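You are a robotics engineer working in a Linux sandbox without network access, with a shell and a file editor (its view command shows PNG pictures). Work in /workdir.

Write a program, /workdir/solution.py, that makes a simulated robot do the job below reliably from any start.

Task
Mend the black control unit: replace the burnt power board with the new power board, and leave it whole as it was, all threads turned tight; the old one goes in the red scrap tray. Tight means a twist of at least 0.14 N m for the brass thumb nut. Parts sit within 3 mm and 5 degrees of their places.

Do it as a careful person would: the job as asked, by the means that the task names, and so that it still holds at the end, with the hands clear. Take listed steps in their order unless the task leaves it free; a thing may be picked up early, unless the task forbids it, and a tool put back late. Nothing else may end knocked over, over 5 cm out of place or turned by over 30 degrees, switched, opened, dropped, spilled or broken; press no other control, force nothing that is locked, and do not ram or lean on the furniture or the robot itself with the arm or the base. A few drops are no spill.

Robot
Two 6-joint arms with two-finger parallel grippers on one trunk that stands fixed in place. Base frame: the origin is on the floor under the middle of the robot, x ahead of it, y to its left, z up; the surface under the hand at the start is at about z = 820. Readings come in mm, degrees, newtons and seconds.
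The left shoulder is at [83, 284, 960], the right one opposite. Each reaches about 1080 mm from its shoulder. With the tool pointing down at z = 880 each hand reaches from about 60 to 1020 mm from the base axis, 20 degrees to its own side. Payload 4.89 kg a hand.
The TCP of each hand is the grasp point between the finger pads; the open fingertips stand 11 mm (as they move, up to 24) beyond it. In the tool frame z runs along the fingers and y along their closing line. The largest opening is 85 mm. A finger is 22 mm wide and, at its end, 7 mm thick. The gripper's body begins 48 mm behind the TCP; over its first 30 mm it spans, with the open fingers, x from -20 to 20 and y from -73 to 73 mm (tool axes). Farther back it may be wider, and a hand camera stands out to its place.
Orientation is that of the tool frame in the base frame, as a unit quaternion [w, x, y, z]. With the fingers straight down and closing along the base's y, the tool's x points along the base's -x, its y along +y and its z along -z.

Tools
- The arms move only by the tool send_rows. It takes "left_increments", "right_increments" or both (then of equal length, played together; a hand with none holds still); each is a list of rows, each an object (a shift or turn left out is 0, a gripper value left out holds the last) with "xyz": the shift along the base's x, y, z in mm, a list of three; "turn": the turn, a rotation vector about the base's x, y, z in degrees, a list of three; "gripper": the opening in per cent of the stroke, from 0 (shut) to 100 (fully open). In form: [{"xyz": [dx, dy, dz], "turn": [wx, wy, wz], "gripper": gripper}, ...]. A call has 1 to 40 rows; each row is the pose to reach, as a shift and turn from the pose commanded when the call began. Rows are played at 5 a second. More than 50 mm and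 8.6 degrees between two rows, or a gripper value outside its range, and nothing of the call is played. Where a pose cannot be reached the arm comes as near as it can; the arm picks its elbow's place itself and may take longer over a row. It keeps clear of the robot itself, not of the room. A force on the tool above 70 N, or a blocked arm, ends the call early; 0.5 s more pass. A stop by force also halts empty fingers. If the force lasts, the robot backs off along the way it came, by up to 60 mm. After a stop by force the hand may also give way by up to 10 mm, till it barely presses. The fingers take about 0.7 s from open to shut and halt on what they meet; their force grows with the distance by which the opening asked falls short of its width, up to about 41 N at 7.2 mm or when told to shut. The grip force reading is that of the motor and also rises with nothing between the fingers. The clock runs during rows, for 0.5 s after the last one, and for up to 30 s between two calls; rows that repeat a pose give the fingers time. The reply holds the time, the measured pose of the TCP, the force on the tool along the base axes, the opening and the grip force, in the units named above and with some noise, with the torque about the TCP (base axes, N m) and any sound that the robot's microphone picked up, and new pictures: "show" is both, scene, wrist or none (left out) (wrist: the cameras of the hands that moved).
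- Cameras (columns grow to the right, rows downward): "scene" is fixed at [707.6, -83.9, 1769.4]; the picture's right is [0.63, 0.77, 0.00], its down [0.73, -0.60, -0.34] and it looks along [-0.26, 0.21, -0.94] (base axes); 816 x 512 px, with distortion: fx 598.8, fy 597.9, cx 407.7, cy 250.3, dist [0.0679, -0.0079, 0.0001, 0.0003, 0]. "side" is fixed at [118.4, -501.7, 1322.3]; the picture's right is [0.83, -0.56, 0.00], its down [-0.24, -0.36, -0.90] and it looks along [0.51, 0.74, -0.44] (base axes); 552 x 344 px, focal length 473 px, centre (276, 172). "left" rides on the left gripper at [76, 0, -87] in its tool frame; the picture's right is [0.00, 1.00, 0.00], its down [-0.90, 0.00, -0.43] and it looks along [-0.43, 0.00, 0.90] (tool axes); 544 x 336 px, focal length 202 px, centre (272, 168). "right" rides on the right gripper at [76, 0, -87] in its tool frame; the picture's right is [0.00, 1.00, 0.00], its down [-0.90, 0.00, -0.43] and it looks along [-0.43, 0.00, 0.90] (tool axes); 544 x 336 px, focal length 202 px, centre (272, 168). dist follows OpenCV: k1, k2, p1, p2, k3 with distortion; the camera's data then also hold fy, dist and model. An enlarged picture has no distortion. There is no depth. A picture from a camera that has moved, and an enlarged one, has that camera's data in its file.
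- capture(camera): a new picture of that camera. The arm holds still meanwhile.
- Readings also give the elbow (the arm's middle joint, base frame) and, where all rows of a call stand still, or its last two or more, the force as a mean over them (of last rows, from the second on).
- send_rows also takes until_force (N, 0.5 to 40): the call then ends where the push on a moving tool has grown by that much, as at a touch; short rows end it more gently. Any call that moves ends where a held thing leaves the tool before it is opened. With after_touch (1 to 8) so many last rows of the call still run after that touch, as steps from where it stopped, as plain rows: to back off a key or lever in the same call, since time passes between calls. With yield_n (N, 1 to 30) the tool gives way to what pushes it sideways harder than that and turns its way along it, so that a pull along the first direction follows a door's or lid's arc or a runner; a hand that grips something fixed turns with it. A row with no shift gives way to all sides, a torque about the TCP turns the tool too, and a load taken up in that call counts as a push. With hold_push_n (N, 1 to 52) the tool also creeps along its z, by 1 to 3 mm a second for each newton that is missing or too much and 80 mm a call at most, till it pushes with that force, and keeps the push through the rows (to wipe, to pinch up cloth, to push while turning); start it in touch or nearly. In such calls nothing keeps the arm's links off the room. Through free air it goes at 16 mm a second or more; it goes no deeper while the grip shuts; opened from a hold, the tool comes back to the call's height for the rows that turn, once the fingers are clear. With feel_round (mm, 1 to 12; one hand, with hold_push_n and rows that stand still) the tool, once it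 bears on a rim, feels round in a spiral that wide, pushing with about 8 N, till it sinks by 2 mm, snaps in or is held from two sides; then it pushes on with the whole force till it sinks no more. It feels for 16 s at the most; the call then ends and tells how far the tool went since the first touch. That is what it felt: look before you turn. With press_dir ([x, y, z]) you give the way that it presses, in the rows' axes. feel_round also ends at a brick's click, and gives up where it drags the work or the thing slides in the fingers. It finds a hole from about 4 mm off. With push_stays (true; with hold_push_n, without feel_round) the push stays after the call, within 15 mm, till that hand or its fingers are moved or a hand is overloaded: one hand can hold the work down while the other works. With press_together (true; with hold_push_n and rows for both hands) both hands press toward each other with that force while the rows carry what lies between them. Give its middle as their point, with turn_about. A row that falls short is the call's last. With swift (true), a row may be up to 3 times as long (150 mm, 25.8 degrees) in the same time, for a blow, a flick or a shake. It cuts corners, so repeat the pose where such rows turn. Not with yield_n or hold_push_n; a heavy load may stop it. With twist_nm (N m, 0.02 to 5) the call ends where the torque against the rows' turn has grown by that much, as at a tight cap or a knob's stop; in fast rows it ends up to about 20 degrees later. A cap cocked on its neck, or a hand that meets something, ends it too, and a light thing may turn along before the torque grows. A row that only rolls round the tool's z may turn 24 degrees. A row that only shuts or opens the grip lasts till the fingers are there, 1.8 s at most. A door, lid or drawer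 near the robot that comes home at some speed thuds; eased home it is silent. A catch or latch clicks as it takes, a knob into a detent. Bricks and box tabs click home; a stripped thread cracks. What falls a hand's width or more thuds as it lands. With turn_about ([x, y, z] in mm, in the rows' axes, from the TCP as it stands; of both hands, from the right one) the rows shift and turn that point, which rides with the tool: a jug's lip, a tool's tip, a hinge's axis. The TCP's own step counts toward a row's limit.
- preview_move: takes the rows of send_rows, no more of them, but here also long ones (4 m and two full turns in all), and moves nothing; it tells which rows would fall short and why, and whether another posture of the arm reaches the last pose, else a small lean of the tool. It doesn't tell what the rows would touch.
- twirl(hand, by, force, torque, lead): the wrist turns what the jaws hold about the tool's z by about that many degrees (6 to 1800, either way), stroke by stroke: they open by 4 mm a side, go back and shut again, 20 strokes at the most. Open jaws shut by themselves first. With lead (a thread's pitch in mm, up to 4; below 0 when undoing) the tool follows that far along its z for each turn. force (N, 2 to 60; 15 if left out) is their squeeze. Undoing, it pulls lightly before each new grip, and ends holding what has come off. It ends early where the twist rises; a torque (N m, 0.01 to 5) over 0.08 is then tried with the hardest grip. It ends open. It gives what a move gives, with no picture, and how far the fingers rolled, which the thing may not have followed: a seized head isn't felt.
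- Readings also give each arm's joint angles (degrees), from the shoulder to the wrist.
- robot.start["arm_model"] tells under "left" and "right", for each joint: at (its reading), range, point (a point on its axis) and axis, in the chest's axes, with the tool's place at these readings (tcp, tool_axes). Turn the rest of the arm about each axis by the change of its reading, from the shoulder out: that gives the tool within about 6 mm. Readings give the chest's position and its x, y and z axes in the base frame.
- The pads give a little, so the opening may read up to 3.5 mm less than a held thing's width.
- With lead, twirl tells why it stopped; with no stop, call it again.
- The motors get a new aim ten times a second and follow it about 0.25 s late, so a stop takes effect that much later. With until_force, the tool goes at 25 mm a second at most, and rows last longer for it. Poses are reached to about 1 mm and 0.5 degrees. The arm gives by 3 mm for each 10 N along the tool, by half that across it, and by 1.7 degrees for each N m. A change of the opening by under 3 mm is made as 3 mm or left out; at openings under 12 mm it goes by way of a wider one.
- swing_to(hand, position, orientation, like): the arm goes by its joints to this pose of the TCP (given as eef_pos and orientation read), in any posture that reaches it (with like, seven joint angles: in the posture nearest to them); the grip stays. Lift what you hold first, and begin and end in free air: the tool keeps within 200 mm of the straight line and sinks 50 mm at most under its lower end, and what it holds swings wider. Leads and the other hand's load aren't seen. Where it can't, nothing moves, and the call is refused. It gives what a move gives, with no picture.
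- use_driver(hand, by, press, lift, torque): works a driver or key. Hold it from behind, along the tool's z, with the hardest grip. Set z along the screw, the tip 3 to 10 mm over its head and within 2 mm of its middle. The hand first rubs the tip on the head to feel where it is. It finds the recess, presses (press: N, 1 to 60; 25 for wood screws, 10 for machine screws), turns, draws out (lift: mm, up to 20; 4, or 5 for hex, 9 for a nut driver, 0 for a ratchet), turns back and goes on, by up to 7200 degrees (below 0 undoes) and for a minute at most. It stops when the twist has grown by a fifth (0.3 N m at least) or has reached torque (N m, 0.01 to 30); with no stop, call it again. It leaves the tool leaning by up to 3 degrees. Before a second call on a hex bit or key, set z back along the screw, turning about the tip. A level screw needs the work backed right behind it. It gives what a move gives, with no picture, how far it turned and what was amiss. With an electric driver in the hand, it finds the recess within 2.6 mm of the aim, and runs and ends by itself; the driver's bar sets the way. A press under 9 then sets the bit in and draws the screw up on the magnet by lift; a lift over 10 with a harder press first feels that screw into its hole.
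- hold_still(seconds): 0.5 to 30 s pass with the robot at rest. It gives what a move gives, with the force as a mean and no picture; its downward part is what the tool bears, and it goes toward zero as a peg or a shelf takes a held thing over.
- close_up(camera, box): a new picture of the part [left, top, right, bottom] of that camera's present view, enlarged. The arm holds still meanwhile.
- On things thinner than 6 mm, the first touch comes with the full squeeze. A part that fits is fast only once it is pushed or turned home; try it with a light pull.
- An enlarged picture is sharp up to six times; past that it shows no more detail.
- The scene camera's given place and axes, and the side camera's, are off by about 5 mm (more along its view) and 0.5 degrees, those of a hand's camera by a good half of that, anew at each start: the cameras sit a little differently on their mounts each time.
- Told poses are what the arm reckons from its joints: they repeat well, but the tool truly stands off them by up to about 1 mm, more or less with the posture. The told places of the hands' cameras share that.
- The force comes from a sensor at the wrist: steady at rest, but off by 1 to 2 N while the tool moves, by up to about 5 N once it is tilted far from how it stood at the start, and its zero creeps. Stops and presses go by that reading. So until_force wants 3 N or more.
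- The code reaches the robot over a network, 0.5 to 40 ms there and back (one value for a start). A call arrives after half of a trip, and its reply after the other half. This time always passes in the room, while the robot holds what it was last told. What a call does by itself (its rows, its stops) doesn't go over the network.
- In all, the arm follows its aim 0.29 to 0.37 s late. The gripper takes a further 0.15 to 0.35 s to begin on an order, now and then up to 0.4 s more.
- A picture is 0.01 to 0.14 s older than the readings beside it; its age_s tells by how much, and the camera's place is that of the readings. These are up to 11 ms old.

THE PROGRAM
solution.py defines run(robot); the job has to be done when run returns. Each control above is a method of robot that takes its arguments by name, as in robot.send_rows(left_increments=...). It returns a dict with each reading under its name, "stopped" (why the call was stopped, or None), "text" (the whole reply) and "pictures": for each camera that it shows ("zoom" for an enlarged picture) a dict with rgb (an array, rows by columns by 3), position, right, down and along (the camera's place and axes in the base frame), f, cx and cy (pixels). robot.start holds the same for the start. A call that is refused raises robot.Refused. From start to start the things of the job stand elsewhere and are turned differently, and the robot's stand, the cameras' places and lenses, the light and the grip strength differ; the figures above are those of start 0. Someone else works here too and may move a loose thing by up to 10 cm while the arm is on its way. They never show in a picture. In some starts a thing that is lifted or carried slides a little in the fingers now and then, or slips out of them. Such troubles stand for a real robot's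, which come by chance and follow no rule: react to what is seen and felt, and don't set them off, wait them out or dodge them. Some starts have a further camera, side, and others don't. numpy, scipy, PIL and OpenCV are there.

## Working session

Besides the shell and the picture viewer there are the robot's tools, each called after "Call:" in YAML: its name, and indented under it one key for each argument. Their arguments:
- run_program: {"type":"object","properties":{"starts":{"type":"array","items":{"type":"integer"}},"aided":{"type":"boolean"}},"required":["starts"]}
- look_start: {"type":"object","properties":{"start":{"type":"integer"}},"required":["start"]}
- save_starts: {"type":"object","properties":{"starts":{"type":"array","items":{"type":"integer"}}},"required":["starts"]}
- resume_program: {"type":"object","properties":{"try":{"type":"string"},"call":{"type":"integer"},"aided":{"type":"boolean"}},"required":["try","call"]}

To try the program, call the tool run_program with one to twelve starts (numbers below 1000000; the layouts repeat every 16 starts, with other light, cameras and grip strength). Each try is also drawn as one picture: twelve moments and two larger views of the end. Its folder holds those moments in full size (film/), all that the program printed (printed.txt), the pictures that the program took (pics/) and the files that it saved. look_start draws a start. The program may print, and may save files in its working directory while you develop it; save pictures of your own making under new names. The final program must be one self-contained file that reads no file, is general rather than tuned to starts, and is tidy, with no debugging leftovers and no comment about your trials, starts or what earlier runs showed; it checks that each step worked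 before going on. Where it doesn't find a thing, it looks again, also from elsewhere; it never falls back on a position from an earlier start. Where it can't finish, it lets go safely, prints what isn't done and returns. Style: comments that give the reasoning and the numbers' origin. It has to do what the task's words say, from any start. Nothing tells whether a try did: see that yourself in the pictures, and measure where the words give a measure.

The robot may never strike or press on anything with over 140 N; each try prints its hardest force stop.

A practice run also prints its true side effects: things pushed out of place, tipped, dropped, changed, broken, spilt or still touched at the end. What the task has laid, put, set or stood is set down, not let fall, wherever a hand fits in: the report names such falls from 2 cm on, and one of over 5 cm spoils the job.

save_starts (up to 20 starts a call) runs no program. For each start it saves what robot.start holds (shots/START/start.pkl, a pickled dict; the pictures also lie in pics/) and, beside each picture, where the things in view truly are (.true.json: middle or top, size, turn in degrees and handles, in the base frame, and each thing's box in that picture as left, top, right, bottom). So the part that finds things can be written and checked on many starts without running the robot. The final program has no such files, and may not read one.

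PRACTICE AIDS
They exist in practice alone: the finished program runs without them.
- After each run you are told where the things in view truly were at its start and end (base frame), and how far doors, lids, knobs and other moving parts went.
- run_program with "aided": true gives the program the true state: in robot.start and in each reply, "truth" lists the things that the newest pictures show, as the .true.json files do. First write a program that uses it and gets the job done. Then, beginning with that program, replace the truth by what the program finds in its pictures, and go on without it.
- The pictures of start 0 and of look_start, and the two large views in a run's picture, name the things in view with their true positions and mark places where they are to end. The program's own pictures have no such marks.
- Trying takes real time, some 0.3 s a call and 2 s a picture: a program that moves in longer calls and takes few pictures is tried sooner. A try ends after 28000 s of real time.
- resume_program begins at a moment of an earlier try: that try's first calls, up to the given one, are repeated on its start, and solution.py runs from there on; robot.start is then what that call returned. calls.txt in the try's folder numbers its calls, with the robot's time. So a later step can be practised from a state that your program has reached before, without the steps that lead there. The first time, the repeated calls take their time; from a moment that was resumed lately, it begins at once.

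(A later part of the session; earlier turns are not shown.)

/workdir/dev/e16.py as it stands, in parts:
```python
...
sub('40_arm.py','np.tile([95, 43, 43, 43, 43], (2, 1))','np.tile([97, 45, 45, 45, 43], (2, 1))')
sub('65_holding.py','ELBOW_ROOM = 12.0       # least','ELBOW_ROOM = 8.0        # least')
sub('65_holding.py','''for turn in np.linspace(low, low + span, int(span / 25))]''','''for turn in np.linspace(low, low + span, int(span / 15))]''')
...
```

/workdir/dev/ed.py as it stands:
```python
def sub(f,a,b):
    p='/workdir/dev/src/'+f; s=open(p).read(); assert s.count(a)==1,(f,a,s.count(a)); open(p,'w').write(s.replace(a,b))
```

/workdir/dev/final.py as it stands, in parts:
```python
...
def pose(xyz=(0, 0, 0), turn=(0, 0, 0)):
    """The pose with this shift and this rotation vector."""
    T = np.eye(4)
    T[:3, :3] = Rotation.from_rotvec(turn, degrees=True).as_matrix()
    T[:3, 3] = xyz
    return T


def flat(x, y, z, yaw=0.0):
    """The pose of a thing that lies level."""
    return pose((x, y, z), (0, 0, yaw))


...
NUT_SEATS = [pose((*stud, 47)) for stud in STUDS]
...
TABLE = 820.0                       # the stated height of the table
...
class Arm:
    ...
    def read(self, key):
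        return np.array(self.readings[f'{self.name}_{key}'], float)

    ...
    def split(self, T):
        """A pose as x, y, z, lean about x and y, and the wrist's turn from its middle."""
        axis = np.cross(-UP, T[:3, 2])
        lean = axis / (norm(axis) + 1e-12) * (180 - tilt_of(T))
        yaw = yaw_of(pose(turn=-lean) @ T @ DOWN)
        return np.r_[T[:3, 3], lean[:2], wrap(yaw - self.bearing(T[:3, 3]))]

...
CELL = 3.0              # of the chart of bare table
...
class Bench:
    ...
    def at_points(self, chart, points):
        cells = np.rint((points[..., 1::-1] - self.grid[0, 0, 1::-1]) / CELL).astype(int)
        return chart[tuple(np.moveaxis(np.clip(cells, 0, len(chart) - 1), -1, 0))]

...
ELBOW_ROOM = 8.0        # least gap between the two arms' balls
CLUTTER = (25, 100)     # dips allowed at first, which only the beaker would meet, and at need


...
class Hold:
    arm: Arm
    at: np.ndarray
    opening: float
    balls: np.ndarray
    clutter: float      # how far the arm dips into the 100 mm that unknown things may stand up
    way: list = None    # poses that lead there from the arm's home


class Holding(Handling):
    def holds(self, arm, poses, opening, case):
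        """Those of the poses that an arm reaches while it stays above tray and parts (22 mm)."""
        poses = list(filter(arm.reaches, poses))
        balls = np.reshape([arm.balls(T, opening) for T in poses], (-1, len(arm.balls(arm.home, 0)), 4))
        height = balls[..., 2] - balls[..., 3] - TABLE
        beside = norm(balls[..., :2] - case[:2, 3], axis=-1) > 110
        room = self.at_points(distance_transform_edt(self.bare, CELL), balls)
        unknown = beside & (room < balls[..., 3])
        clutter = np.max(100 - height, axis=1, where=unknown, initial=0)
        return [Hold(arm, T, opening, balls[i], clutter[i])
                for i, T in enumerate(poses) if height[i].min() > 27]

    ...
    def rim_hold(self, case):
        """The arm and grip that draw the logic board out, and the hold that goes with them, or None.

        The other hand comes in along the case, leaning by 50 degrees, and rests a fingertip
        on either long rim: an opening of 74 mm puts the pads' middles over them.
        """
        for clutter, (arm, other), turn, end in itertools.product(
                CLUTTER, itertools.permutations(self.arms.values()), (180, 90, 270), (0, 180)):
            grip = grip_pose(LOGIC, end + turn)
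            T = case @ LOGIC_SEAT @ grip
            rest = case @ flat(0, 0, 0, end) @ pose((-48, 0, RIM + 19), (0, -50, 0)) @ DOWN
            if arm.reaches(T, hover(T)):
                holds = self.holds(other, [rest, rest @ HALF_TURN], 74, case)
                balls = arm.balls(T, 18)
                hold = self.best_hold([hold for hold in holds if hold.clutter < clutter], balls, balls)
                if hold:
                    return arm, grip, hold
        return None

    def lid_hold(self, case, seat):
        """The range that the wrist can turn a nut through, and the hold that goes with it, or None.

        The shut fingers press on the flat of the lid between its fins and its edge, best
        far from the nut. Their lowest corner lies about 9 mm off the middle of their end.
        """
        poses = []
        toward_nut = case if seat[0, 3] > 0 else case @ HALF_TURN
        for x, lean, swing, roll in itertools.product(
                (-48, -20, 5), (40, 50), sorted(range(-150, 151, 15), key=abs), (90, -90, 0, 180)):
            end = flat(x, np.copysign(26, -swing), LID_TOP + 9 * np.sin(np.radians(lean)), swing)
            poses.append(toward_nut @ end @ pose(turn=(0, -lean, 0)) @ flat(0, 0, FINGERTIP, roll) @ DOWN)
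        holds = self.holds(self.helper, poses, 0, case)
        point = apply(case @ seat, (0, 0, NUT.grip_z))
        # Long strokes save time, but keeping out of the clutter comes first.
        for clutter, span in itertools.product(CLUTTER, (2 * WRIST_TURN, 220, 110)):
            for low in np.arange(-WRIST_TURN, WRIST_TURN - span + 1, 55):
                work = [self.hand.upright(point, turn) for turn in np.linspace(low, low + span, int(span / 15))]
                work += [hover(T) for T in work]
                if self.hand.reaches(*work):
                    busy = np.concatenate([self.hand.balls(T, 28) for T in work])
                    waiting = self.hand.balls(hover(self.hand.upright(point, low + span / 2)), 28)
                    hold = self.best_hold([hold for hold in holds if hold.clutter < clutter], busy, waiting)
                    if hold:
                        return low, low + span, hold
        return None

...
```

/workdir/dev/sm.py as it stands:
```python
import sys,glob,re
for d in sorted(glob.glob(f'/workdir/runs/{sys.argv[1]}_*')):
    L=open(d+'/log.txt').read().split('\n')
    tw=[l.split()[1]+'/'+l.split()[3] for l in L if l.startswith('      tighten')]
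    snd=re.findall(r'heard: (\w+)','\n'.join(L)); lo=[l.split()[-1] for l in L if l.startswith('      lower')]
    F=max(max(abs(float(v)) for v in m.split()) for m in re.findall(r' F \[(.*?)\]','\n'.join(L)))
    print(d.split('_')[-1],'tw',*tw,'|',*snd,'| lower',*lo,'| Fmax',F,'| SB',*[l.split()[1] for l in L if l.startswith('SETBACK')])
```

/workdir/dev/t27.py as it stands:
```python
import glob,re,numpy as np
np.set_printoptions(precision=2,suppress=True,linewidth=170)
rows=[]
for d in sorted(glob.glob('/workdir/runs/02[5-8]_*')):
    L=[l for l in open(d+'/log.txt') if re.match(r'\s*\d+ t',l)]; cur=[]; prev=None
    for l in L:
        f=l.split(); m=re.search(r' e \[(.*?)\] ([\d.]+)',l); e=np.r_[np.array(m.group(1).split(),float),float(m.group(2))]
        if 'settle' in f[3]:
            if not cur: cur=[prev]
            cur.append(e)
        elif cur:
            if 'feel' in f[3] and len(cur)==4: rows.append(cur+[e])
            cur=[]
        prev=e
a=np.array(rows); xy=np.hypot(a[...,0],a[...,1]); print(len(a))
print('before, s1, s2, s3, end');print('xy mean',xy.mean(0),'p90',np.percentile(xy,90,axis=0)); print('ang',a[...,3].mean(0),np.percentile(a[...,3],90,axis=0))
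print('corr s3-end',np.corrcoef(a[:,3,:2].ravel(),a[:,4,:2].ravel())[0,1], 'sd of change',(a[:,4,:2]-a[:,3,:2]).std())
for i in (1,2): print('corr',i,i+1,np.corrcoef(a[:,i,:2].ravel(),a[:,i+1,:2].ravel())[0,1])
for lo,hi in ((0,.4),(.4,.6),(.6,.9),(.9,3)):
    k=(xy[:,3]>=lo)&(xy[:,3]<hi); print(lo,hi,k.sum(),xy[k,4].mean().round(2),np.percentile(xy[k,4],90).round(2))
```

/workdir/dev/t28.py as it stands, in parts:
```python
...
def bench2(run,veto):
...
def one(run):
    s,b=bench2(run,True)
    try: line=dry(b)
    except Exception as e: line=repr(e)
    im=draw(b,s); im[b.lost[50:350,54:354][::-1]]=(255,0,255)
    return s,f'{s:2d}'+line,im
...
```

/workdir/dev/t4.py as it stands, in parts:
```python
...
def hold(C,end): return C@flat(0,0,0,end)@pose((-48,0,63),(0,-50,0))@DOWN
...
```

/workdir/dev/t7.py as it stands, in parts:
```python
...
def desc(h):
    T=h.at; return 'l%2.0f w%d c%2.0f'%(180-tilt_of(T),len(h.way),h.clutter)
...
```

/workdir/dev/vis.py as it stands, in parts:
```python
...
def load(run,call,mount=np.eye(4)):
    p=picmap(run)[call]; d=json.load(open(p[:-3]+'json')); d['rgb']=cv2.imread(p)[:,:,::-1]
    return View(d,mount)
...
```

View /workdir/dev/charts.png

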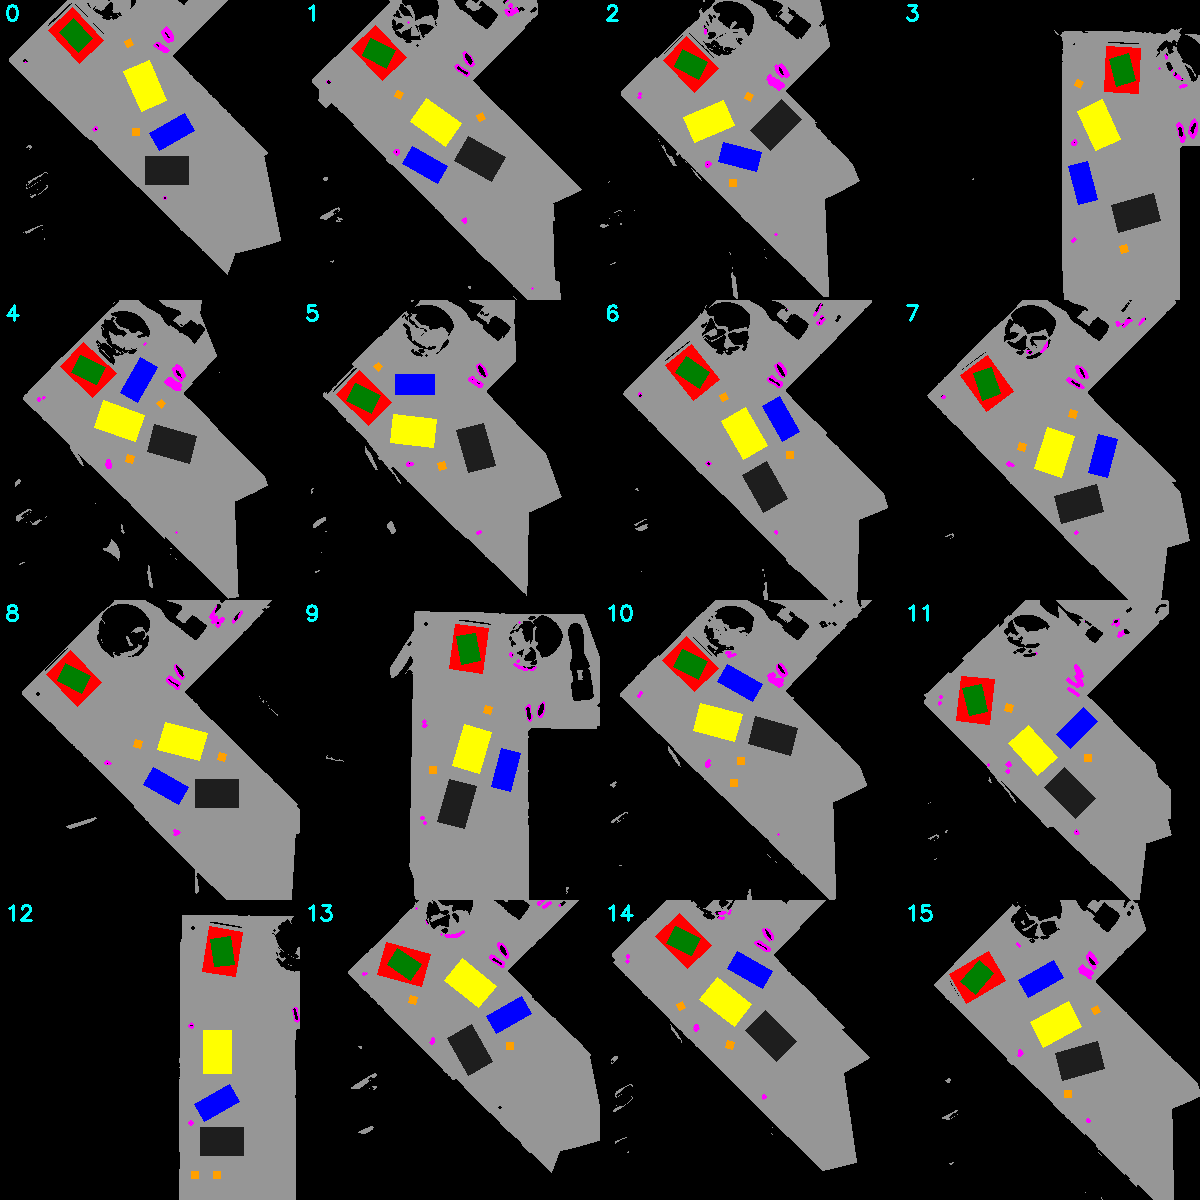

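```bash
cd /workdir/dev; cat > t29.py <<'E'
import sys
exec(open('/workdir/dev/t28.py').read().split("def one(run)")[0])
for run in sys.argv[1:]:
    s,b=bench2(run,True); C=b.case.at
    tr={}
    for f in glob.glob(f'/workdir/shots/{s}/pics/*scene*.true.json'):
        j=json.load(open(f)); 
        for t in (j if isinstance(j,list) else j.get('things',j.get('truth'))): tr[t['name']]=t
    if run==sys.argv[1]: print([(k,v.get('size')) for k,v in tr.items()])
    for h in [b.rim_hold(C)[2]]+[b.lid_hold(C,seat)[2] for seat in NUT_SEATS]:
        if h.clutter<25: continue
        B=h.balls; ht=B[:,2]-B[:,3]-TABLE; room=b.at_points(distance_transform_edt(b.bare,CELL),B); k=(norm(B[:,:2]-C[:2,3],axis=1)>110)&(room<B[:,3])&(ht<75)
        print(s,'clutter',round(h.clutter),h.arm.name,h.arm.split(h.at))
        for i in np.where(k)[0]:
            near=sorted((round(norm(np.array(t.get('middle',t.get('top')))[:2]-B[i,:2])),n) for n,t in tr.items() if 'unit' not in n and 'nut' not in n)[:2]
            print('  ',i,B[i],'low',round(ht[i]),'room',round(room[i]),near)
E
python t29.py 028_start118 027_start111 027_start99 | cut -c1-700
```

```text
[('control unit case', [143.0, 84.0, 60.0]), ('new power board', [84.0, 58.0, 22.0]), ('control unit lid', [130.0, 84.0, 19.0]), ('brass thumb nut', [20.0, 21.0, 17.0]), ('ctl scrap', [129.0, 94.0]), ('steel parts dish', [150.0, 146.0, 42.0]), ('red scrap tray', [135.0, 100.0, 22.0]), ('soft paint brush', [220.0, 51.0, 17.0]), ('clear glass fuse', [38.0, 10.0, 10.0]), ('smoky glass fuse', [38.0, 10.0, 10.0]), ('power lock switch', None), ('wash bowl', [150.0, 148.0, 68.0]), ('lab beaker', [75.0, 71.0, 95.0]), ('throttle knob', None), ('test throttle box', [100.0, 50.0, 28.0])]
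6 clutter 59 left [ 697.5  -70.   889.3  -35.5   35.2 -106.8]Traceback (most recent call last):
  File "/workdir/dev/t29.py", line 15, in <module>
    near=sorted((round(norm(np.array(t.get('middle',t.get('top')))[:2]-B[i,:2])),n) for n,t in tr.items() if 'unit' not in n and 'nut' not in n)[:2]
         ~~~~~~^^^^^^^^^^^^^^^^^^^^^^^^^^^^^^^^^^^^^^^^^^^^^^^^^^^^^^^^^^^^^^^^^^^^^^^^^^^^^^^^^^^^^^^^^^^^^^^^^^^^^^^^^^^^^^^^^^^^^^^^^^^^^^^^^
  File "/workdir/dev/t29.py", line 15, in <genexpr>
    near=sorted((round(norm(np.array(t.get('middle',t.get('top')))[:2]-B[i,:2])),n) for n,t in tr.items() if 'unit' not in n and 'nut' not in n)[:2]
                            ~~~~~~~~~~~~~~~~~~~~~~~~~~~~~~~~~~~~~~^^^^
IndexError: too many indices for array: array is 0-dimensional, but 1 were indexed
```

```bash
cd /workdir/dev; sed -i "s/if 'unit' not in n and 'nut' not in n)/if 'unit' not in n and 'nut' not in n and 'middle' in t)/; s/    if run==sys.argv\[1\]: print.*/    pass/" t29.py; python t29.py 028_start118 027_start111 027_start99 | cut -c1-300
```

```text
6 clutter 59 left [ 697.5  -70.   889.3  -35.5   35.2 -106.8]
   70 [784.1  17.6 893.5  32. ] low 41 room 8 []
15 clutter 65 right [657.6 -96.4 883.   23.6 -44.1  11.1]
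   70 [ 549.  -154.6  887.1   32. ] low 35 room 15 []
3 clutter 37 left [ 806.5 -133.5  889.3    8.2  -49.3  127.7]
   69 [ 723.4 -147.2  894.7   12. ] low 63 room 9 []
```

```bash
cd /workdir/dev; cat > e17.py <<'E'
from ed import sub
sub('65_holding.py','''CLUTTER = (25, 100)     # dips allowed at first, which only the beaker would meet, and at need
''','''# Dips to be tried in turn: those that only the beaker would meet, the bowl too, and any.
CLUTTER = (range(25), range(25, 50), range(50, 100))
''')
sub('65_holding.py','    clutter: float      #','    clutter: int        #')
sub('65_holding.py','clutter = np.max(100 - height, axis=1, where=unknown, initial=0)','clutter = np.max(100 - height, axis=1, where=unknown, initial=0).astype(int).tolist()')
sub('65_holding.py','if hold.clutter < clutter], balls, balls)','if hold.clutter in clutter], balls, balls)')
sub('65_holding.py','if hold.clutter < clutter], busy, waiting)','if hold.clutter in clutter], busy, waiting)')
E
python e17.py; sh build.sh; mkdir -p /tmp/x; cat > t30.py <<'E'
import sys
exec(open('/workdir/dev/t28.py').read().split("def one(run)")[0])
def one(run):
    s,b=bench2(run,True); out=f'{s}'
    for dx,dy,dw in ((0,0,0),(4,0,2),(-3,4,-3),(0,-4,4)):
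        C=pose((dx,dy,0))@b.case.at@flat(0,0,0,dw); t=time.time()
        r=b.lid_hold(C,NUT_SEATS[1]); out+=' | '+('NONE' if not r else f'{r[1]-r[0]:3.0f} '+desc(r[2]))+' %.0fs'%(time.time()-t)
    return out
from multiprocessing import Pool
print(*Pool(2).map(one,'028_start118 027_start99 028_start112 028_start125'.split()),sep='\n')
E
OMP_NUM_THREADS=1 python t30.py; cp final.py /tmp/x/final.py; sed -i 's/(90, -90, 0, 180))/(90, -90, 0, 180, 45, -45, 135, -135))/' final.py; OMP_NUM_THREADS=1 python t30.py;  cp /tmp/x/final.py final.py
```

```text
1886 solution.py
6 | 220 l50 w2 c58 9s | 110 l40 w2 c35 8s | 110 l50 w2 c 0 6s | 110 l40 w2 c35 9s
3 | 110 l50 w2 c37 5s | 110 l50 w2 c37 5s | 110 l50 w2 c37 5s | 110 l50 w2 c 5 3s
0 | 220 l40 w3 c 0 4s | 220 l40 w3 c 0 4s | 110 l50 w2 c 0 9s | 220 l40 w3 c 0 4s
13 | 220 l50 w2 c15 4s | 220 l50 w2 c15 4s | 220 l50 w2 c15 3s | 220 l50 w2 c15 3s
6 | 220 l50 w2 c41 17s | 220 l50 w2 c41 21s | 110 l50 w2 c 0 14s | 220 l50 w2 c41 26s
3 | 110 l50 w2 c37 11s | 110 l50 w2 c37 11s | 110 l50 w2 c37 16s | 110 l50 w2 c 5 8s
0 | 220 l40 w3 c 0 13s | 220 l40 w3 c 0 10s | 110 l50 w2 c 0 18s | 220 l40 w3 c 0 9s
13 | 220 l50 w2 c15 7s | 220 l50 w2 c15 8s | 220 l50 w2 c15 7s | 220 l50 w2 c15 7s
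```

Call:
run_program:
  starts: [128,131,134,140,130,143,139,142]

```text
start 128: the program ran to its end; ended at 858 s after 409 calls; force stops 0; side effects: none; picture: runs/029_start128/film.png
truly, at the start (base frame, mm): control unit case middle [671.0, 37.0, 850.0], turned -67.0 degrees; new power board middle [493.0, -34.0, 831.0], turned -34.0 degrees; control unit lid middle [668.0, 43.0, 870.0], turned -67.0 degrees; brass thumb nut middle [647.0, 90.0, 875.0], turned -67.0 degrees; brass thumb nut middle [689.0, -5.0, 875.0], turned -67.0 degrees; ctl scrap top [469.0, 194.0, 824.0], turned -47.0 degrees; steel parts dish middle [573.0, 290.0, 841.0], turned -45.0 degrees; soft paint brush middle [714.0, 361.0, 828.0], turned -37.0 degrees; wash bowl middle [753.0, 499.0, 854.0], turned -45.0 degrees; red scrap tray middle [469.0, 194.0, 831.0], turned -47.0 degrees; smoky glass fuse middle [735.0, 185.0, 825.0], turned -59.0 degrees; clear glass fuse middle [716.0, 152.0, 825.0], turned -33.0 degrees; lab beaker middle [863.0, 339.0, 867.0], turned -45.0 degrees; power lock switch middle [795.0, 114.0, 853.0], turned to -13.0 degrees (shut -13.0, open 13.0); scrubbing brush middle [887.0, 442.0, 837.0], turned -25.0 degrees; throttle knob middle [829.0, 80.0, 860.0], turned to 0.0 degrees (shut 0.0, open 230.0)
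truly, at the end (base frame, mm): control unit case middle [667.0, 40.0, 850.0], turned -65.0 degrees; new power board middle [665.0, 45.0, 835.0], turned -65.0 degrees; control unit lid middle [665.0, 46.0, 870.0], turned -65.0 degrees; brass thumb nut middle [642.0, 93.0, 875.0], turned -9.0 degrees; brass thumb nut middle [686.0, -2.0, 875.0], turned -171.0 degrees; burnt power board middle [470.0, 194.0, 835.0], turned -47.0 degrees; ctl scrap top [469.0, 194.0, 824.0], turned -47.0 degrees; steel parts dish middle [573.0, 290.0, 841.0], turned -45.0 degrees; red scrap tray middle [469.0, 194.0, 831.0], turned -47.0 degrees
truly, parts that move: power lock switch turns from -13 (shut) to 13 (open) degrees: -13 at the start, -13 to -13 on the way, -13 at the end; throttle knob turns from 0 (shut) to 230 (open) degrees: 0 at the start, 0 to 0 on the way, 0 at the end
Trying again: the lid does not lie in its place.

start 131: the program ran to its end; ended at 942 s after 432 calls; force stops 0; side effects: none; picture: runs/029_start131/film.png
truly, at the start (base frame, mm): control unit case middle [833.0, -84.0, 850.0], turned -65.0 degrees; new power board middle [786.0, 139.0, 831.0], turned -116.0 degrees; control unit lid middle [830.0, -78.0, 870.0], turned -65.0 degrees; brass thumb nut middle [808.0, -31.0, 875.0], turned -65.0 degrees; brass thumb nut middle [852.0, -125.0, 875.0], turned -65.0 degrees; ctl scrap top [900.0, 89.0, 824.0], turned -92.0 degrees
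truly, at the end (base frame, mm): control unit case middle [827.0, -83.0, 850.0], turned -62.0 degrees; new power board middle [824.0, -76.0, 835.0], turned -62.0 degrees; control unit lid middle [823.0, -78.0, 870.0], turned -62.0 degrees; brass thumb nut middle [799.0, -32.0, 875.0], turned -84.0 degrees; brass thumb nut middle [848.0, -124.0, 875.0], turned -130.0 degrees; burnt power board middle [900.0, 86.0, 835.0], turned -74.0 degrees; ctl scrap top [900.0, 89.0, 824.0], turned -92.0 degrees
truly, parts that move: power lock switch turns from -13 (shut) to 13 (open) degrees: -13 at the start, -13 to -13 on the way, -13 at the end; throttle knob turns from 0 (shut) to 230 (open) degrees: 0 at the start, 0 to 0 on the way, 0 at the end

start 134: the program ran to its end; ended at 863 s after 418 calls; force stops 0; side effects: none; picture: runs/029_start134/film.png
truly, at the start (base frame, mm): control unit case middle [667.0, -107.0, 850.0], turned -59.0 degrees; new power board middle [437.0, -26.0, 831.0], turned 98.0 degrees; control unit lid middle [664.0, -102.0, 870.0], turned -59.0 degrees; brass thumb nut middle [637.0, -57.0, 875.0], turned -59.0 degrees; brass thumb nut middle [690.0, -146.0, 875.0], turned -59.0 degrees; ctl scrap top [509.0, 77.0, 824.0], turned -52.0 degrees; steel parts dish middle [608.0, 184.0, 841.0], turned -45.0 degrees; red scrap tray middle [509.0, 77.0, 831.0], turned -52.0 degrees; soft paint brush middle [749.0, 255.0, 828.0], turned -37.0 degrees; clear glass fuse middle [751.0, 47.0, 825.0], turned -33.0 degrees; smoky glass fuse middle [770.0, 79.0, 825.0], turned -59.0 degrees; wash bowl middle [788.0, 393.0, 854.0], turned -45.0 degrees; power lock switch middle [830.0, 9.0, 853.0], turned to -13.0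 degrees (shut -13.0, open 13.0); lab beaker middle [898.0, 234.0, 867.0], turned -45.0 degrees
truly, at the end (base frame, mm): control unit case middle [668.0, -109.0, 850.0], turned -61.0 degrees; new power board middle [665.0, -104.0, 835.0], turned -61.0 degrees; control unit lid middle [666.0, -103.0, 870.0], turned -61.0 degrees; brass thumb nut middle [640.0, -58.0, 875.0], turned -34.0 degrees; brass thumb nut middle [691.0, -149.0, 875.0], turned 154.0 degrees; burnt power board middle [509.0, 77.0, 835.0], turned -34.0 degrees; ctl scrap top [509.0, 77.0, 824.0], turned -52.0 degrees
truly, parts that move: power lock switch turns from -13 (shut) to 13 (open) degrees: -13 at the start, -13 to -13 on the way, -13 at the end; throttle knob turns from 0 (shut) to 230 (open) degrees: 0 at the start, 0 to 0 on the way, 0 at the end
Trying again: the lid is not in the fingers.

start 140: the program ran to its end; ended at 1021 s after 489 calls; force stops 0; side effects: none; picture: runs/029_start140/film.png
truly, at the start (base frame, mm): control unit case middle [905.0, -174.0, 850.0], turned -63.0 degrees; new power board middle [960.0, -20.0, 831.0], turned 6.0 degrees; control unit lid middle [902.0, -169.0, 870.0], turned -63.0 degrees; brass thumb nut middle [878.0, -122.0, 875.0], turned -63.0 degrees; brass thumb nut middle [926.0, -215.0, 875.0], turned -63.0 degrees; ctl scrap top [897.0, 141.0, 824.0], turned 81.0 degrees; red scrap tray middle [897.0, 141.0, 831.0], turned 81.0 degrees
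truly, at the end (base frame, mm): control unit case middle [906.0, -173.0, 850.0], turned -63.0 degrees; new power board middle [902.0, -166.0, 835.0], turned -62.0 degrees; control unit lid middle [903.0, -167.0, 870.0], turned -63.0 degrees; brass thumb nut middle [880.0, -121.0, 875.0], turned -74.0 degrees; brass thumb nut middle [926.0, -214.0, 875.0], turned -180.0 degrees; burnt power board middle [896.0, 137.0, 835.0], turned -118.0 degrees; ctl scrap top [897.0, 141.0, 824.0], turned 81.0 degrees
truly, parts that move: throttle knob turns from 0 (shut) to 230 (open) degrees: 0 at the start, 0 to 0 on the way, 0 at the end; power lock switch turns from -13 (shut) to 13 (open) degrees: -13 at the start, -13 to -13 on the way, -13 at the end

start 130: the program ran to its end; ended at 817 s after 401 calls; force stops 0; side effects: none; picture: runs/029_start130/film.png
truly, at the start (base frame, mm): control unit case middle [562.0, -63.0, 850.0], turned 23.0 degrees; new power board middle [420.0, -5.0, 831.0], turned -144.0 degrees; control unit lid middle [556.0, -65.0, 870.0], turned 23.0 degrees; brass thumb nut middle [509.0, -86.0, 875.0], turned 23.0 degrees; brass thumb nut middle [604.0, -45.0, 875.0], turned 23.0 degrees; ctl scrap top [502.0, 99.0, 824.0], turned -45.0 degrees; steel parts dish middle [608.0, 184.0, 841.0], turned -45.0 degrees; red scrap tray middle [502.0, 99.0, 831.0], turned -45.0 degrees; soft paint brush middle [750.0, 255.0, 828.0], turned -37.0 degrees; smoky glass fuse middle [770.0, 79.0, 825.0], turned -59.0 degrees; clear glass fuse middle [751.0, 46.0, 825.0], turned -33.0 degrees
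truly, at the end (base frame, mm): control unit case middle [563.0, -68.0, 850.0], turned 26.0 degrees; new power board middle [557.0, -70.0, 835.0], turned 26.0 degrees; control unit lid middle [557.0, -71.0, 870.0], turned 26.0 degrees; brass thumb nut middle [510.0, -93.0, 875.0], turned -69.0 degrees; brass thumb nut middle [604.0, -48.0, 875.0], turned -85.0 degrees; burnt power board middle [500.0, 97.0, 835.0], turned -27.0 degrees; ctl scrap top [502.0, 99.0, 824.0], turned -45.0 degrees
truly, parts that move: power lock switch turns from -13 (shut) to 13 (open) degrees: -13 at the start, -13 to -13 on the way, -13 at the end; throttle knob turns from 0 (shut) to 230 (open) degrees: 0 at the start, 0 to 0 on the way, 0 at the end

start 143: the program ran to its end; ended at 793 s after 380 calls; force stops 0; side effects: none; picture: runs/029_start143/film.png
truly, at the start (base frame, mm): control unit case middle [705.0, -73.0, 850.0], turned 28.0 degrees; new power board middle [558.0, -24.0, 831.0], turned -88.0 degrees; control unit lid middle [699.0, -76.0, 870.0], turned 28.0 degrees; brass thumb nut middle [653.0, -100.0, 875.0], turned 28.0 degrees; brass thumb nut middle [745.0, -51.0, 875.0], turned 28.0 degrees; ctl scrap top [467.0, 74.0, 824.0], turned -150.0 degrees; steel parts dish middle [643.0, 219.0, 841.0], turned -45.0 degrees; red scrap tray middle [467.0, 74.0, 831.0], turned -150.0 degrees; soft paint brush middle [785.0, 290.0, 828.0], turned -37.0 degrees; clear glass fuse middle [787.0, 82.0, 825.0], turned -33.0 degrees; smoky glass fuse middle [805.0, 115.0, 825.0], turned -59.0 degrees
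truly, at the end (base frame, mm): control unit case middle [706.0, -78.0, 850.0], turned 29.0 degrees; new power board middle [700.0, -80.0, 835.0], turned 29.0 degrees; control unit lid middle [700.0, -81.0, 870.0], turned 29.0 degrees; brass thumb nut middle [654.0, -106.0, 875.0], turned -111.0 degrees; brass thumb nut middle [746.0, -56.0, 875.0], turned -82.0 degrees; burnt power board middle [468.0, 73.0, 835.0], turned 48.0 degrees; ctl scrap top [467.0, 74.0, 824.0], turned -150.0 degrees
truly, parts that move: power lock switch turns from -13 (shut) to 13 (open) degrees: -13 at the start, -13 to -13 on the way, -13 at the end; throttle knob turns from 0 (shut) to 230 (open) degrees: 0 at the start, 0 to 0 on the way, 0 at the end

start 139: the program ran to its end; ended at 830 s after 415 calls; force stops 0; side effects: none; picture: runs/029_start139/film.png
truly, at the start (base frame, mm): control unit case middle [635.0, -159.0, 850.0], turned -48.0 degrees; new power board middle [650.0, -23.0, 831.0], turned 128.0 degrees; control unit lid middle [630.0, -154.0, 870.0], turned -48.0 degrees; brass thumb nut middle [596.0, -115.0, 875.0], turned -48.0 degrees; brass thumb nut middle [665.0, -193.0, 875.0], turned -48.0 degrees; ctl scrap top [459.0, 21.0, 824.0], turned 85.0 degrees; steel parts dish middle [608.0, 184.0, 841.0], turned -45.0 degrees; red scrap tray middle [459.0, 21.0, 831.0], turned 85.0 degrees; soft paint brush middle [750.0, 255.0, 828.0], turned -37.0 degrees; clear glass fuse middle [751.0, 46.0, 825.0], turned -33.0 degrees; smoky glass fuse middle [770.0, 79.0, 825.0], turned -59.0 degrees; power lock switch middle [830.0, 8.0, 853.0], turned to -13.0 degrees (shut -13.0, open 13.0); wash bowl middle [788.0, 392.0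, 854.0], turned -45.0 degrees
truly, at the end (base frame, mm): control unit case middle [636.0, -161.0, 850.0], turned -48.0 degrees; new power board middle [633.0, -155.0, 835.0], turned -48.0 degrees; control unit lid middle [633.0, -156.0, 870.0], turned -48.0 degrees; brass thumb nut middle [598.0, -117.0, 875.0], turned -24.0 degrees; brass thumb nut middle [667.0, -195.0, 875.0], turned -113.0 degrees; burnt power board middle [457.0, 22.0, 835.0], turned -78.0 degrees; ctl scrap top [459.0, 21.0, 824.0], turned 85.0 degrees
truly, parts that move: power lock switch turns from -13 (shut) to 13 (open) degrees: -13 at the start, -13 to -13 on the way, -13 at the end; throttle knob turns from 0 (shut) to 230 (open) degrees: 0 at the start, 0 to 0 on the way, 0 at the end
Trying again: the new power board is not in the fingers.

start 142: the program ran to its end; ended at 765 s after 382 calls; force stops 0; side effects: none; picture: runs/029_start142/film.png
truly, at the start (base frame, mm): control unit case middle [611.0, -10.0, 850.0], turned -38.0 degrees; new power board middle [430.0, 48.0, 831.0], turned -139.0 degrees; control unit lid middle [606.0, -6.0, 870.0], turned -38.0 degrees; brass thumb nut middle [565.0, 26.0, 875.0], turned -38.0 degrees; brass thumb nut middle [647.0, -38.0, 875.0], turned -38.0 degrees; ctl scrap top [481.0, 165.0, 824.0], turned -45.0 degrees; steel parts dish middle [573.0, 290.0, 841.0], turned -45.0 degrees; soft paint brush middle [714.0, 361.0, 828.0], turned -37.0 degrees; red scrap tray middle [481.0, 165.0, 831.0], turned -45.0 degrees; smoky glass fuse middle [735.0, 185.0, 825.0], turned -59.0 degrees; wash bowl middle [753.0, 499.0, 854.0], turned -45.0 degrees; clear glass fuse middle [716.0, 152.0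, 825.0], turned -33.0 degrees; lab beaker middle [863.0, 339.0, 867.0], turned -45.0 degrees; scrubbing brush middle [887.0, 442.0, 837.0], turned -25.0 degrees; test throttle box middle [817.0, 88.0, 834.0], turned -45.0 degrees; spare motor controller middle [905.0, 156.0, 838.0], turned -45.0 degrees
truly, at the end (base frame, mm): control unit case middle [613.0, -9.0, 850.0], turned -39.0 degrees; new power board middle [608.0, -5.0, 835.0], turned -39.0 degrees; control unit lid middle [608.0, -5.0, 870.0], turned -39.0 degrees; brass thumb nut middle [567.0, 27.0, 875.0], turned 167.0 degrees; brass thumb nut middle [648.0, -38.0, 875.0], turned 165.0 degrees; burnt power board middle [481.0, 166.0, 835.0], turned -27.0 degrees; ctl scrap top [481.0, 165.0, 824.0], turned -45.0 degrees; steel parts dish middle [573.0, 290.0, 841.0], turned -45.0 degrees; red scrap tray middle [481.0, 165.0, 831.0], turned -45.0 degrees
truly, parts that move: power lock switch turns from -13 (shut) to 13 (open) degrees: -13 at the start, -13 to -13 on the way, -13 at the end; throttle knob turns from 0 (shut) to 230 (open) degrees: 0 at the start, 0 to 0 on the way, 0 at the end
```

```bash
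cd /workdir; python dev/sm.py 029; cd dev; python t24.py >/dev/null; sed -i 's/02\[5-8\]/029/' t24.py t27.py; python t24.py | tr '\n' ';'; echo; cd ..; grep -B14 -A26 "SETBACK" runs/029_start128/log.txt | cut -c1-210 | sed 's/  */ /g' | grep -v "circle.travel"
```

```text
start128 tw 0.23/18 0.26/6 | pop snap | lower 1.1 0.9 0.1 0.5 -0.1 0.1 0.6 2.9 11.3 12.1 | Fmax 17.1 | SB 270
start130 tw 0.25/12 0.25/2 | pop snap | lower 0.8 0.4 -0.4 1.4 0.4 0.2 -0.0 0.9 15.6 4.8 11.6 | Fmax 19.2 | SB
start131 tw 0.30/16 0.32/2 | pop snap | lower 0.2 1.2 0.0 0.4 -0.1 0.1 -0.3 0.6 2.7 11.5 4.8 | Fmax 16.1 | SB
start134 tw 0.25/6 0.23/14 | pop snap | lower 0.7 0.9 0.1 0.8 0.0 7.7 0.8 0.3 4.6 11.4 | Fmax 18.7 | SB 261
start139 tw 0.27/20 0.25/6 | pop snap | lower 0.9 1.4 -0.6 0.7 0.0 9.1 0.8 0.2 4.9 4.7 | Fmax 15.2 | SB 203
start140 tw 0.25/2 0.31/6 | pop snap | lower 0.2 1.0 1.5 0.3 0.6 0.3 0.1 0.3 0.8 -0.1 12.0 4.7 0.3 | Fmax 17.0 | SB
start142 tw 0.32/14 0.22/12 | pop snap | lower 0.6 1.1 0.3 0.4 0.5 0.0 0.6 0.1 4.8 4.7 | Fmax 19.9 | SB
start143 tw 0.45/2 0.28/2 | pop snap | lower 1.3 1.1 0.3 0.1 0.1 0.0 0.8 2.8 4.3 4.6 | Fmax 18.4 | SB
029_start128 27/2 18/4 26/4 7/2;029_start130 29/3 28/3 28/4 29/3;029_start131 27/3 33/5 28/3 19/5;029_start134 27/3 10/4 27/3 9/2;029_start139 27/3 12/3 28/3 11/4;029_start140 30/4 26/4 29/4 26/3;029_start142 28/2 16/5 28/4 15/3;029_start143 28/4 26/4 29/3 26/4;
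 slide lid insert.carry.g 0.58 [ 0.76 -0.04 -0.15] [-0.22 -0.36 0.05]
260 t502.0 r g.lower.move n2 [668.7 41.9 931.8 -0.3 0. 86.1] e [-0.4 -0.7 -0.2] 0.3 F [-0.7 0.3 -0.8] Mz -0.01 w 20.4 
261 t503.7 r g.lower.feel n5 [668.8 41.9 917.7 -0.3 0. 86.1] e [-0.3 -0.7 -0.1] 0.3 F [-0.2 0.3 -0.7] Mz -0.01 w 20.4 
262 t504.8 r lower.settle.move n2 [668.8 41.9 917.8 -0.3 0. 86.1] e [-0.3 -0.7 0. ] 0.3 F [-0.1 0. -0.6] Mz -0.01 w 20.4 
263 t505.9 r lower.settle.move n2 [669. 42.8 917.4 0.4 -0.1 86.5] e [-0.1 0.2 -0.4] 0.51 F [-0.2 0.1 -0.3] Mz -0.01 w 20.4 
264 t507.0 r lower.settle.move n2 [669. 42.8 917.5 -0.1 -0.1 86.1] e [-0.1 0.2 -0.3] 0.13 F [ 0. 0.1 -0.4] Mz -0.01 w 20.4 
265 t510.3 r g.lower.feel n17 [669.4 43. 896.7 0. -0.2 86.1] e [0.3 0.4 8.9] 0.17 F [-0.4 -0.1 1.2] Mz -0.01 w 20.4 stopped in row 14 (right hand): the force on the tool change 
 lower lid 2.9
266 t527.6 r persist.fit_loose.insert n5 [666.7 46.1 893. -0. -0.3 85.8] e [-2.7 3.1 -3.7] 0.11 F [-3.2 0.2 6.1] Mz 0.03 w 20.4 the right tool went since the first touch: [-2.3, 3.1, -3.4]
267 t530.4 r leave_seated.release.set_fingers n2 [666.8 46. 893.1 -0. -0.3 85.8] e [ 0.1 -0.1 0.1] 0.0 F [-0.2 -0.2 0.8] Mz -0.01 w 31.6 
268 t531.6 r release.rise.move n3 [668. 45.9 930.1 -0. -0.3 85.9] e [ 1.3 -0.2 -1.9] 0.0 F [0.5 0.2 0.6] Mz -0.02 w 31.6 
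269 t533.5 r leave_seated.travel.move n2 [668. 45.9 930. -0. -0.3 85.9] e [ 1.3 -0.2 -2. ] 0.0 F [0.5 0.1 0.4] Mz -0.02 w 84.7 
 fit 270 fit_loose.leave_seated.confirm LID q 0.32 [668.51 44. 861.18 -66.84 -0. -0. ] d [-1.43 0.04 0.18 -0.01 -0. -0. ]
 fit 270 fit_loose.leave_seated.confirm LID q 0.61 [668.5 43.91 862.84 -66.85 -3.24 0.03] d [-1.36 -0.01 1.84 -0.02 -3.24 0.03]
SETBACK 270 the lid does not lie in its place
271 t535.4 r find.travel.move n5 [669.5 44.2 977.8 -0.1 0.1 0.1] e [ 1. 0.3 -2.2] 0.17 F [0.2 1.2 0.4] Mz -0.02 w 84.7 
 fit 272 locate.find.confirm LID q 0.44 [666.32 45.16 862.84 -66.4 -3.23 0.07] d [-2. -1.51 -0.09 0.45 0.01 0.01]
 fit 272 locate.find.confirm LID q 0.72 [667.16 46.16 861.02 -66.8 0.05 -0.08] d [-2.59 -0.24 -1.84 0.05 3.29 -0.11]
 fit 275 g.locate.confirm LID q 0.72 [667.42 46.11 860.95 -66.86 0.05 -0.08] d [ 0.15 0.22 -0.06 -0.07 0. 0. ]
 fit 279 g.locate.confirm LID q 0.68 [667.43 46.3 861.22 -66.83 0.03 -0.07] d [-0.17 0.08 0.2 0.03 -0.01 0.01]
 fit 283 g.locate.confirm LID q 0.74 [666.91 46.18 861.09 -66.78 0.03 -0.07] d [-0.1 -0.53 0.08 0.05 -0.01 0. ]
 locate lid [667.25 46.2 861.05 -66.78 0. 0. ] sits True
STEP 285 fit_nut first thumb nut
286 t544.9 r find.travel.move n3 [669.1 42.8 932.4 -0.2 -0. -93.9] e [0.1 0.1 0.4] 0.18 F [-0.1 0.1 1. ] Mz -0.01 w 84.7 
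 fit 287 find_case.find.confirm UNIT q 0.97 [667.14 46.05 819.87 -66.85 -0.02 -0.01] d [-3.86 -0.42 -0.13 -0.02 -0.02 -0.01]
288 t546.8 r find.travel.move n5 [643.9 -95.4 932.4 -0.1 -0.3 -97.1] e [0.5 0.3 0.4] 0.4 F [0. 0.7 1.1] Mz -0.03 w 84.7 
 fit 289 fetch.find.confirm NUT q 0.83 [643.58 -95.06 820. 85.23 0. 0. ] d [ 0.6 -0.1 0. 0. 0. 0. ]
290 t548.6 r grasp.straddle.move n2 [643.8 -94.4 932.3 -0.2 -0.1 -97.2] e [0.2 0.7 0.3] 0.3 F [0.3 0.6 0.8] Mz -0.01 w 31.6 
291 t552.3 r grasp.straddle.feel n15 [643.8 -94.5 869.3 -0.2 -0.1 -97.2] e [0.2 0.6 0.3] 0.3 F [-0.1 0.3 1.3] Mz 0.0 w 31.6 
292 t554.6 r grasp.straddle.feel n8 [643.9 -94.5 851.3 -0.2 -0.1 -97.2] e [0.3 0.6 0.3] 0.3 F [-0.2 0.2 0.8] Mz 0.0 w 31.6 
293 t556.0 r grasp.clasp.set_fingers n2 [643.9 -94.5 851.3 -0.2 -0.1 -97.2] e [0.3 0.6 0.3] 0.3 F [0.1 0.1 0.8] Mz -0.01 w 20.4 
 fit 294 grasp.clasp.seeming_grip NUT q 0.87 [644.29 -96.28 819.17 85.25 -0.05 2.02] d [-1.81 -0.45 -0.9 -0. -0.06 2.06]
 slide first thumb nut fetch.grasp.g 0.54 [-1.86 -0.04 0.9 ] [ 0.48 -2.01 -0.01]
295 t558.0 r fetch.lift.draw n6 [643.3 -94.5 857.2 -0.2 -0.1 -97.2] e [-0.3 0.6 0.2] 0.3 F [ 0.3 0.4 -0.1] Mz -0.02 w 20.4 
296 t559.9 r fetch.lift.move n6 [643.8 -94.8 887. -0.2 -0.1 -97.2] e [0.2 0.3 0. ] 0.3 F [0. 0.1 0.3] Mz -0.03 w 20.4 
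297 t561.2 r lift.rise.move n3 [643.2 -94.6 932.6 -0.2 -0.1 -97.2] e [-0.4 0.5 0.6] 0.3 F [ 0.4 0.1 -0.2] Mz -0.01 w 20.4 
298 t562.9 r carry.travel.move n5 [687.5 -0.8 932.4 -0.3 -0.4 -89.9] e [0.1 0.5 0.4] 0.35 F [0.2 0. 0.3] Mz -0.01 w 20.4 
```

```bash
cd /workdir; grep -il "crack" runs/*/printed.txt runs/*/log.txt runs/*/calls.txt 2>/dev/null | head; grep -h -o "Mz [-0-9.]*" runs/*/log.txt | awk '{print $2}' | sort -g | tail -4 | tr '\n' ' '; echo; grep -B22 -A2 "lower lid 15.6" runs/029_start130/log.txt | cut -c1-190 | sed 's/  */ /g' | grep -E "fit |slide|settle|lower|insert|set_f"; echo;  grep -B24 -A2 "lower new power board 7.7" runs/029_start134/log.txt | cut -c1-210 | sed 's/  */ /g' | grep -E "fit |slide|settle|lower|insert|set_f"; grep -B6 -A2 "tighten 0.45" runs/029_start143/log.txt | cut -c1-170 | sed 's/  */ /g'
```

```text
0.57 0.59 0.59 0.59 
274 t507.7 r grasp.clasp.set_fingers n2 [ 784.3 -163.7 853. -0. 0.2 6.4] e [-0. -0.1 0. ] 0.25 F [ 0.2 -0.1 -0.1] Mz 0.03 w 20.4 
 fit 275 grasp.clasp.seeming_grip LID q 0.70 [ 784.4 -164.82 820. 16.08 -0.08 -0.02] d [ 0.01 -0.84 0.3 0.23 -0.06 -0.02]
 slide lid fetch.grasp.g 0.85 [-0.01 -0.84 -0.3 ] [ 0.06 -0.02 -0.23]
 fit 280 insert.carry.seeming_grip LID q 0.44 [557.57 -69.7 899.22 23.18 0.08 0.15] d [-0.03 -0.01 -0.09 -0. -0.07 0.11]
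 fit 280 insert.carry.seeming_grip LID q 0.44 [557.57 -69.7 899.22 23.18 0.08 0.15] d [-0.03 -0.01 -0.09 -0. -0.06 0.11]
 slide lid insert.carry.g 0.07 [ 0.03 -0.01 0.09] [0.07 0.11 0. ]
281 t516.7 r g.lower.move n2 [557.2 -68.9 932. 0. 0.4 0.4] e [-0.4 -0.5 0. ] 0.42 F [ 0.1 0.3 -1.5] Mz 0.0 w 20.4 
282 t518.4 r g.lower.feel n5 [557.1 -68.9 918. 0. 0.4 0.4] e [-0.5 -0.5 -0. ] 0.42 F [-0.5 0.6 -1.2] Mz 0.02 w 20.4 
283 t519.4 r lower.settle.move n2 [557.1 -68.9 917.7 0. 0.4 1. ] e [-0.5 -0.5 -0.3] 0.26 F [-0.3 0.4 -1. ] Mz 0.01 w 20.4 
284 t520.5 r lower.settle.move n2 [557.8 -67.9 918.1 0. 0.4 1. ] e [0.2 0.5 0.1] 0.26 F [-0.4 0.4 -1.3] Mz 0.01 w 20.4 
285 t521.6 r lower.settle.move n2 [557.8 -67.9 918.1 0. 0.4 1. ] e [0.2 0.5 0.1] 0.26 F [-0.6 0.2 -1.2] Mz 0.01 w 20.4 
286 t522.6 r lower.settle.move n2 [557.8 -69.5 917.9 -0.2 -0. 0.5] e [ 0.2 -1.1 -0.1] 0.5 F [-0.6 0.4 -1.1] Mz 0.01 w 20.4 
287 t523.7 r lower.settle.move n2 [558. -68.1 918.2 -0.2 -0. 0.4] e [0.4 0.3 0.2] 0.5 F [-0.5 0.1 -1.4] Mz 0.0 w 20.4 
288 t524.8 r lower.settle.move n2 [557.3 -69.1 918.4 0. 0.4 1.1] e [-0.3 -0.7 0.4] 0.26 F [-0.4 0.3 -1.3] Mz 0.01 w 20.4 
289 t527.0 r g.lower.feel n17 [557.4 -69.1 909.6 0. 0.5 1.1] e [-0.2 -0.7 21.6] 0.33 F [-0.5 0.2 0.2] Mz 0.01 w 20.4 stopped in row 8 (right hand): the force on the tool changed 
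 lower lid 15.6
290 t530.4 r persist.fit_loose.insert n5 [557.6 -68.8 893.6 0.1 0.1 1. ] e [ 0.2 0.3 -16. ] 0.34 F [0.1 0.4 0.2] Mz 0.01 w 20.4 stopped in row 5 (right hand): it sank and bears agai
291 t532.0 r leave_seated.release.set_fingers n2 [557.5 -68.8 893.6 0.1 0.1 1. ] e [-0.1 0. 0. ] 0.0 F [-0.3 0.3 0.1] Mz 0.01 w 31.6 

 fit 200 fetch.find.confirm POWER q 0.01 [444.38 -25.87 819.96 97.64 0.46 -0.18] d [ 3.23 0.92 -0.04 -0.04 0.46 -0.18]
 fit 200 fetch.find.confirm POWER q 0.02 [444.41 -25.88 819.89 -82.35 -0.33 0.14] d [ 0.02 0.03 -0.07 0.01 0.13 -0.04]
 fit 202 find.sight.confirm POWER q 0.89 [437.75 -26.77 820.05 98.01 -0.02 0.01] d [ 0.34 0.93 0.05 -1.99 -0.02 0.01]
 fit 202 find.sight.confirm POWER q 0.60 [437.75 -26.81 819.99 -81.98 0.04 -0. ] d [ 0.04 -0. -0.06 0.01 0.02 0.01]
206 t416.2 r grasp.clasp.set_fingers n2 [ 437.4 -26.6 851.2 0.1 -0.4 -113.8] e [-0.3 0.2 -0.3] 0.45 F [-0.2 0.4 0.3] Mz -0.01 w 18.9 
 fit 207 grasp.clasp.seeming_grip POWER q 0.68 [437.8 -26.45 820.06 98.27 -0.17 0.09] d [ 0.11 0.26 -0.12 0.29 -0.2 0.01]
 slide new power board fetch.grasp.g 0.32 [ 0.11 -0.26 0.12] [-0.2 -0.01 -0.29]
 fit 212 insert.carry.seeming_grip POWER q 0.67 [ 665.24 -104.06 901.6 -59.46 -0.14 -0.52] d [ 0.49 0.06 0.65 -0.22 0.39 -0.28]
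 slide new power board insert.carry.g 0.04 [ 0.49 -0.06 -0.65] [0.39 0.28 0.22]
213 t425.2 r g.lower.move n2 [ 664.4 -102.8 931.9 -0.6 0.5 104.7] e [-0.4 0.2 -0.1] 0.47 F [-0.1 0.2 -1. ] Mz 0.0 w 18.9 
214 t428.9 r g.lower.feel n15 [ 664.4 -102.5 868.6 -0.6 0.5 104.7] e [-0.4 0.5 -0.6] 0.47 F [ 0.6 -0.2 -0.8] Mz -0.01 w 18.9 
215 t430.0 r lower.settle.move n2 [ 664.9 -103.6 869.3 -0.2 0.4 104.4] e [ 0.1 -0.6 0.1] 0.22 F [ 0.1 -0.1 -0.7] Mz 0.0 w 18.9 
216 t431.0 r lower.settle.move n2 [ 664.7 -103.2 869.2 -0.2 0.4 104.3] e [-0.1 -0.2 -0. ] 0.22 F [-0.2 0.1 -0.7] Mz -0.01 w 18.9 
217 t432.9 r g.lower.feel n12 [ 664.7 -102.5 862.9 -0.2 0.4 104.3] e [-0.1 0.5 13.7] 0.22 F [ 0.3 0.7 -1.5] Mz -0.03 w 18.9 stopped in row 7 (right hand): the force on the tool changed 
 lower new power board 7.7
218 t450.8 r persist.fit_loose.insert n5 [ 664.3 -103.4 855.4 -0.1 0.2 103.9] e [-0.4 -0.9 -7.5] 0.44 F [3.1 0.3 6.6] Mz -0.06 w 18.9 the right tool went since the first touch: [-0.6, -1.0, 0.0]
219 t453.1 r leave_seated.release.set_fingers n2 [ 664.2 -103.4 855.4 -0.1 0.1 103.9] e [-0.1 0. 0. ] 0.16 F [ 0.4 0.2 -0.4] Mz 0.01 w 30.8 
311 t617.4 r persist.fit_nut n32 [ 745.9 -55.2 898.2 0.3 -0.3 -166.5] e [-0.2 -0.1 1.6] 0.65 F [-0.1 -0.8 3. ] Mz 0.04 w 20.0 
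312 t625.7 r persist.fit_nut n32 [ 745.9 -55.1 898.2 0.2 -0.3 -166.3] e [-0.2 -0. 1.6] 0.46 F [-0.3 -0.6 3. ] Mz 0.05 w 20.0 
313 t634.0 r persist.fit_nut n32 [ 745.4 -55.4 897. 0.1 -0.4 -165.9] e [-0.7 -0.3 0.4] 0.47 F [-0.2 -1.3 1.1] Mz 0.13 w 20.8 
314 t638.5 r persist.fit_nut n18 [745.4 -54.7 898.5 0.1 -0.3 165.7] e [-0.7 0.4 -0.5] 0.46 F [-0.4 -0.3 -0.8] Mz 0.0 w 26.0 
315 t640.2 r g.tighten.set_fingers n2 [745.1 -54.9 898.7 0.1 -0.3 165.7] e [-1. 0.2 -0.3] 0.46 F [-0.3 -0.9 -0.8] Mz 0.04 w 20.4 
316 t641.3 r fit_nut.g.tighten n2 [745. -54.9 898.7 0. -0.3 164.5] e [-1.1 0.2 -0.3] 0.66 F [ 0.4 -1.3 -0.6] Mz 0.45 w 20.4 
 tighten 0.45 after 2
317 t642.8 r at_nut.let_go.set_fingers n2 [745.3 -54.9 898.7 0.1 -0.5 163.7] e [-0.8 0.2 -0.3] 0.53 F [-0.3 -0.3 -0.6] Mz 0.02 w 27.2 
318 t644.1 r let_go.rise.move n3 [745.6 -54.9 932.1 0.1 -0.6 163.7] e [-0.5 0.2 0.1] 0.63 F [-0.5 -0.3 -0.9] Mz 0.01 w 27.2 
```

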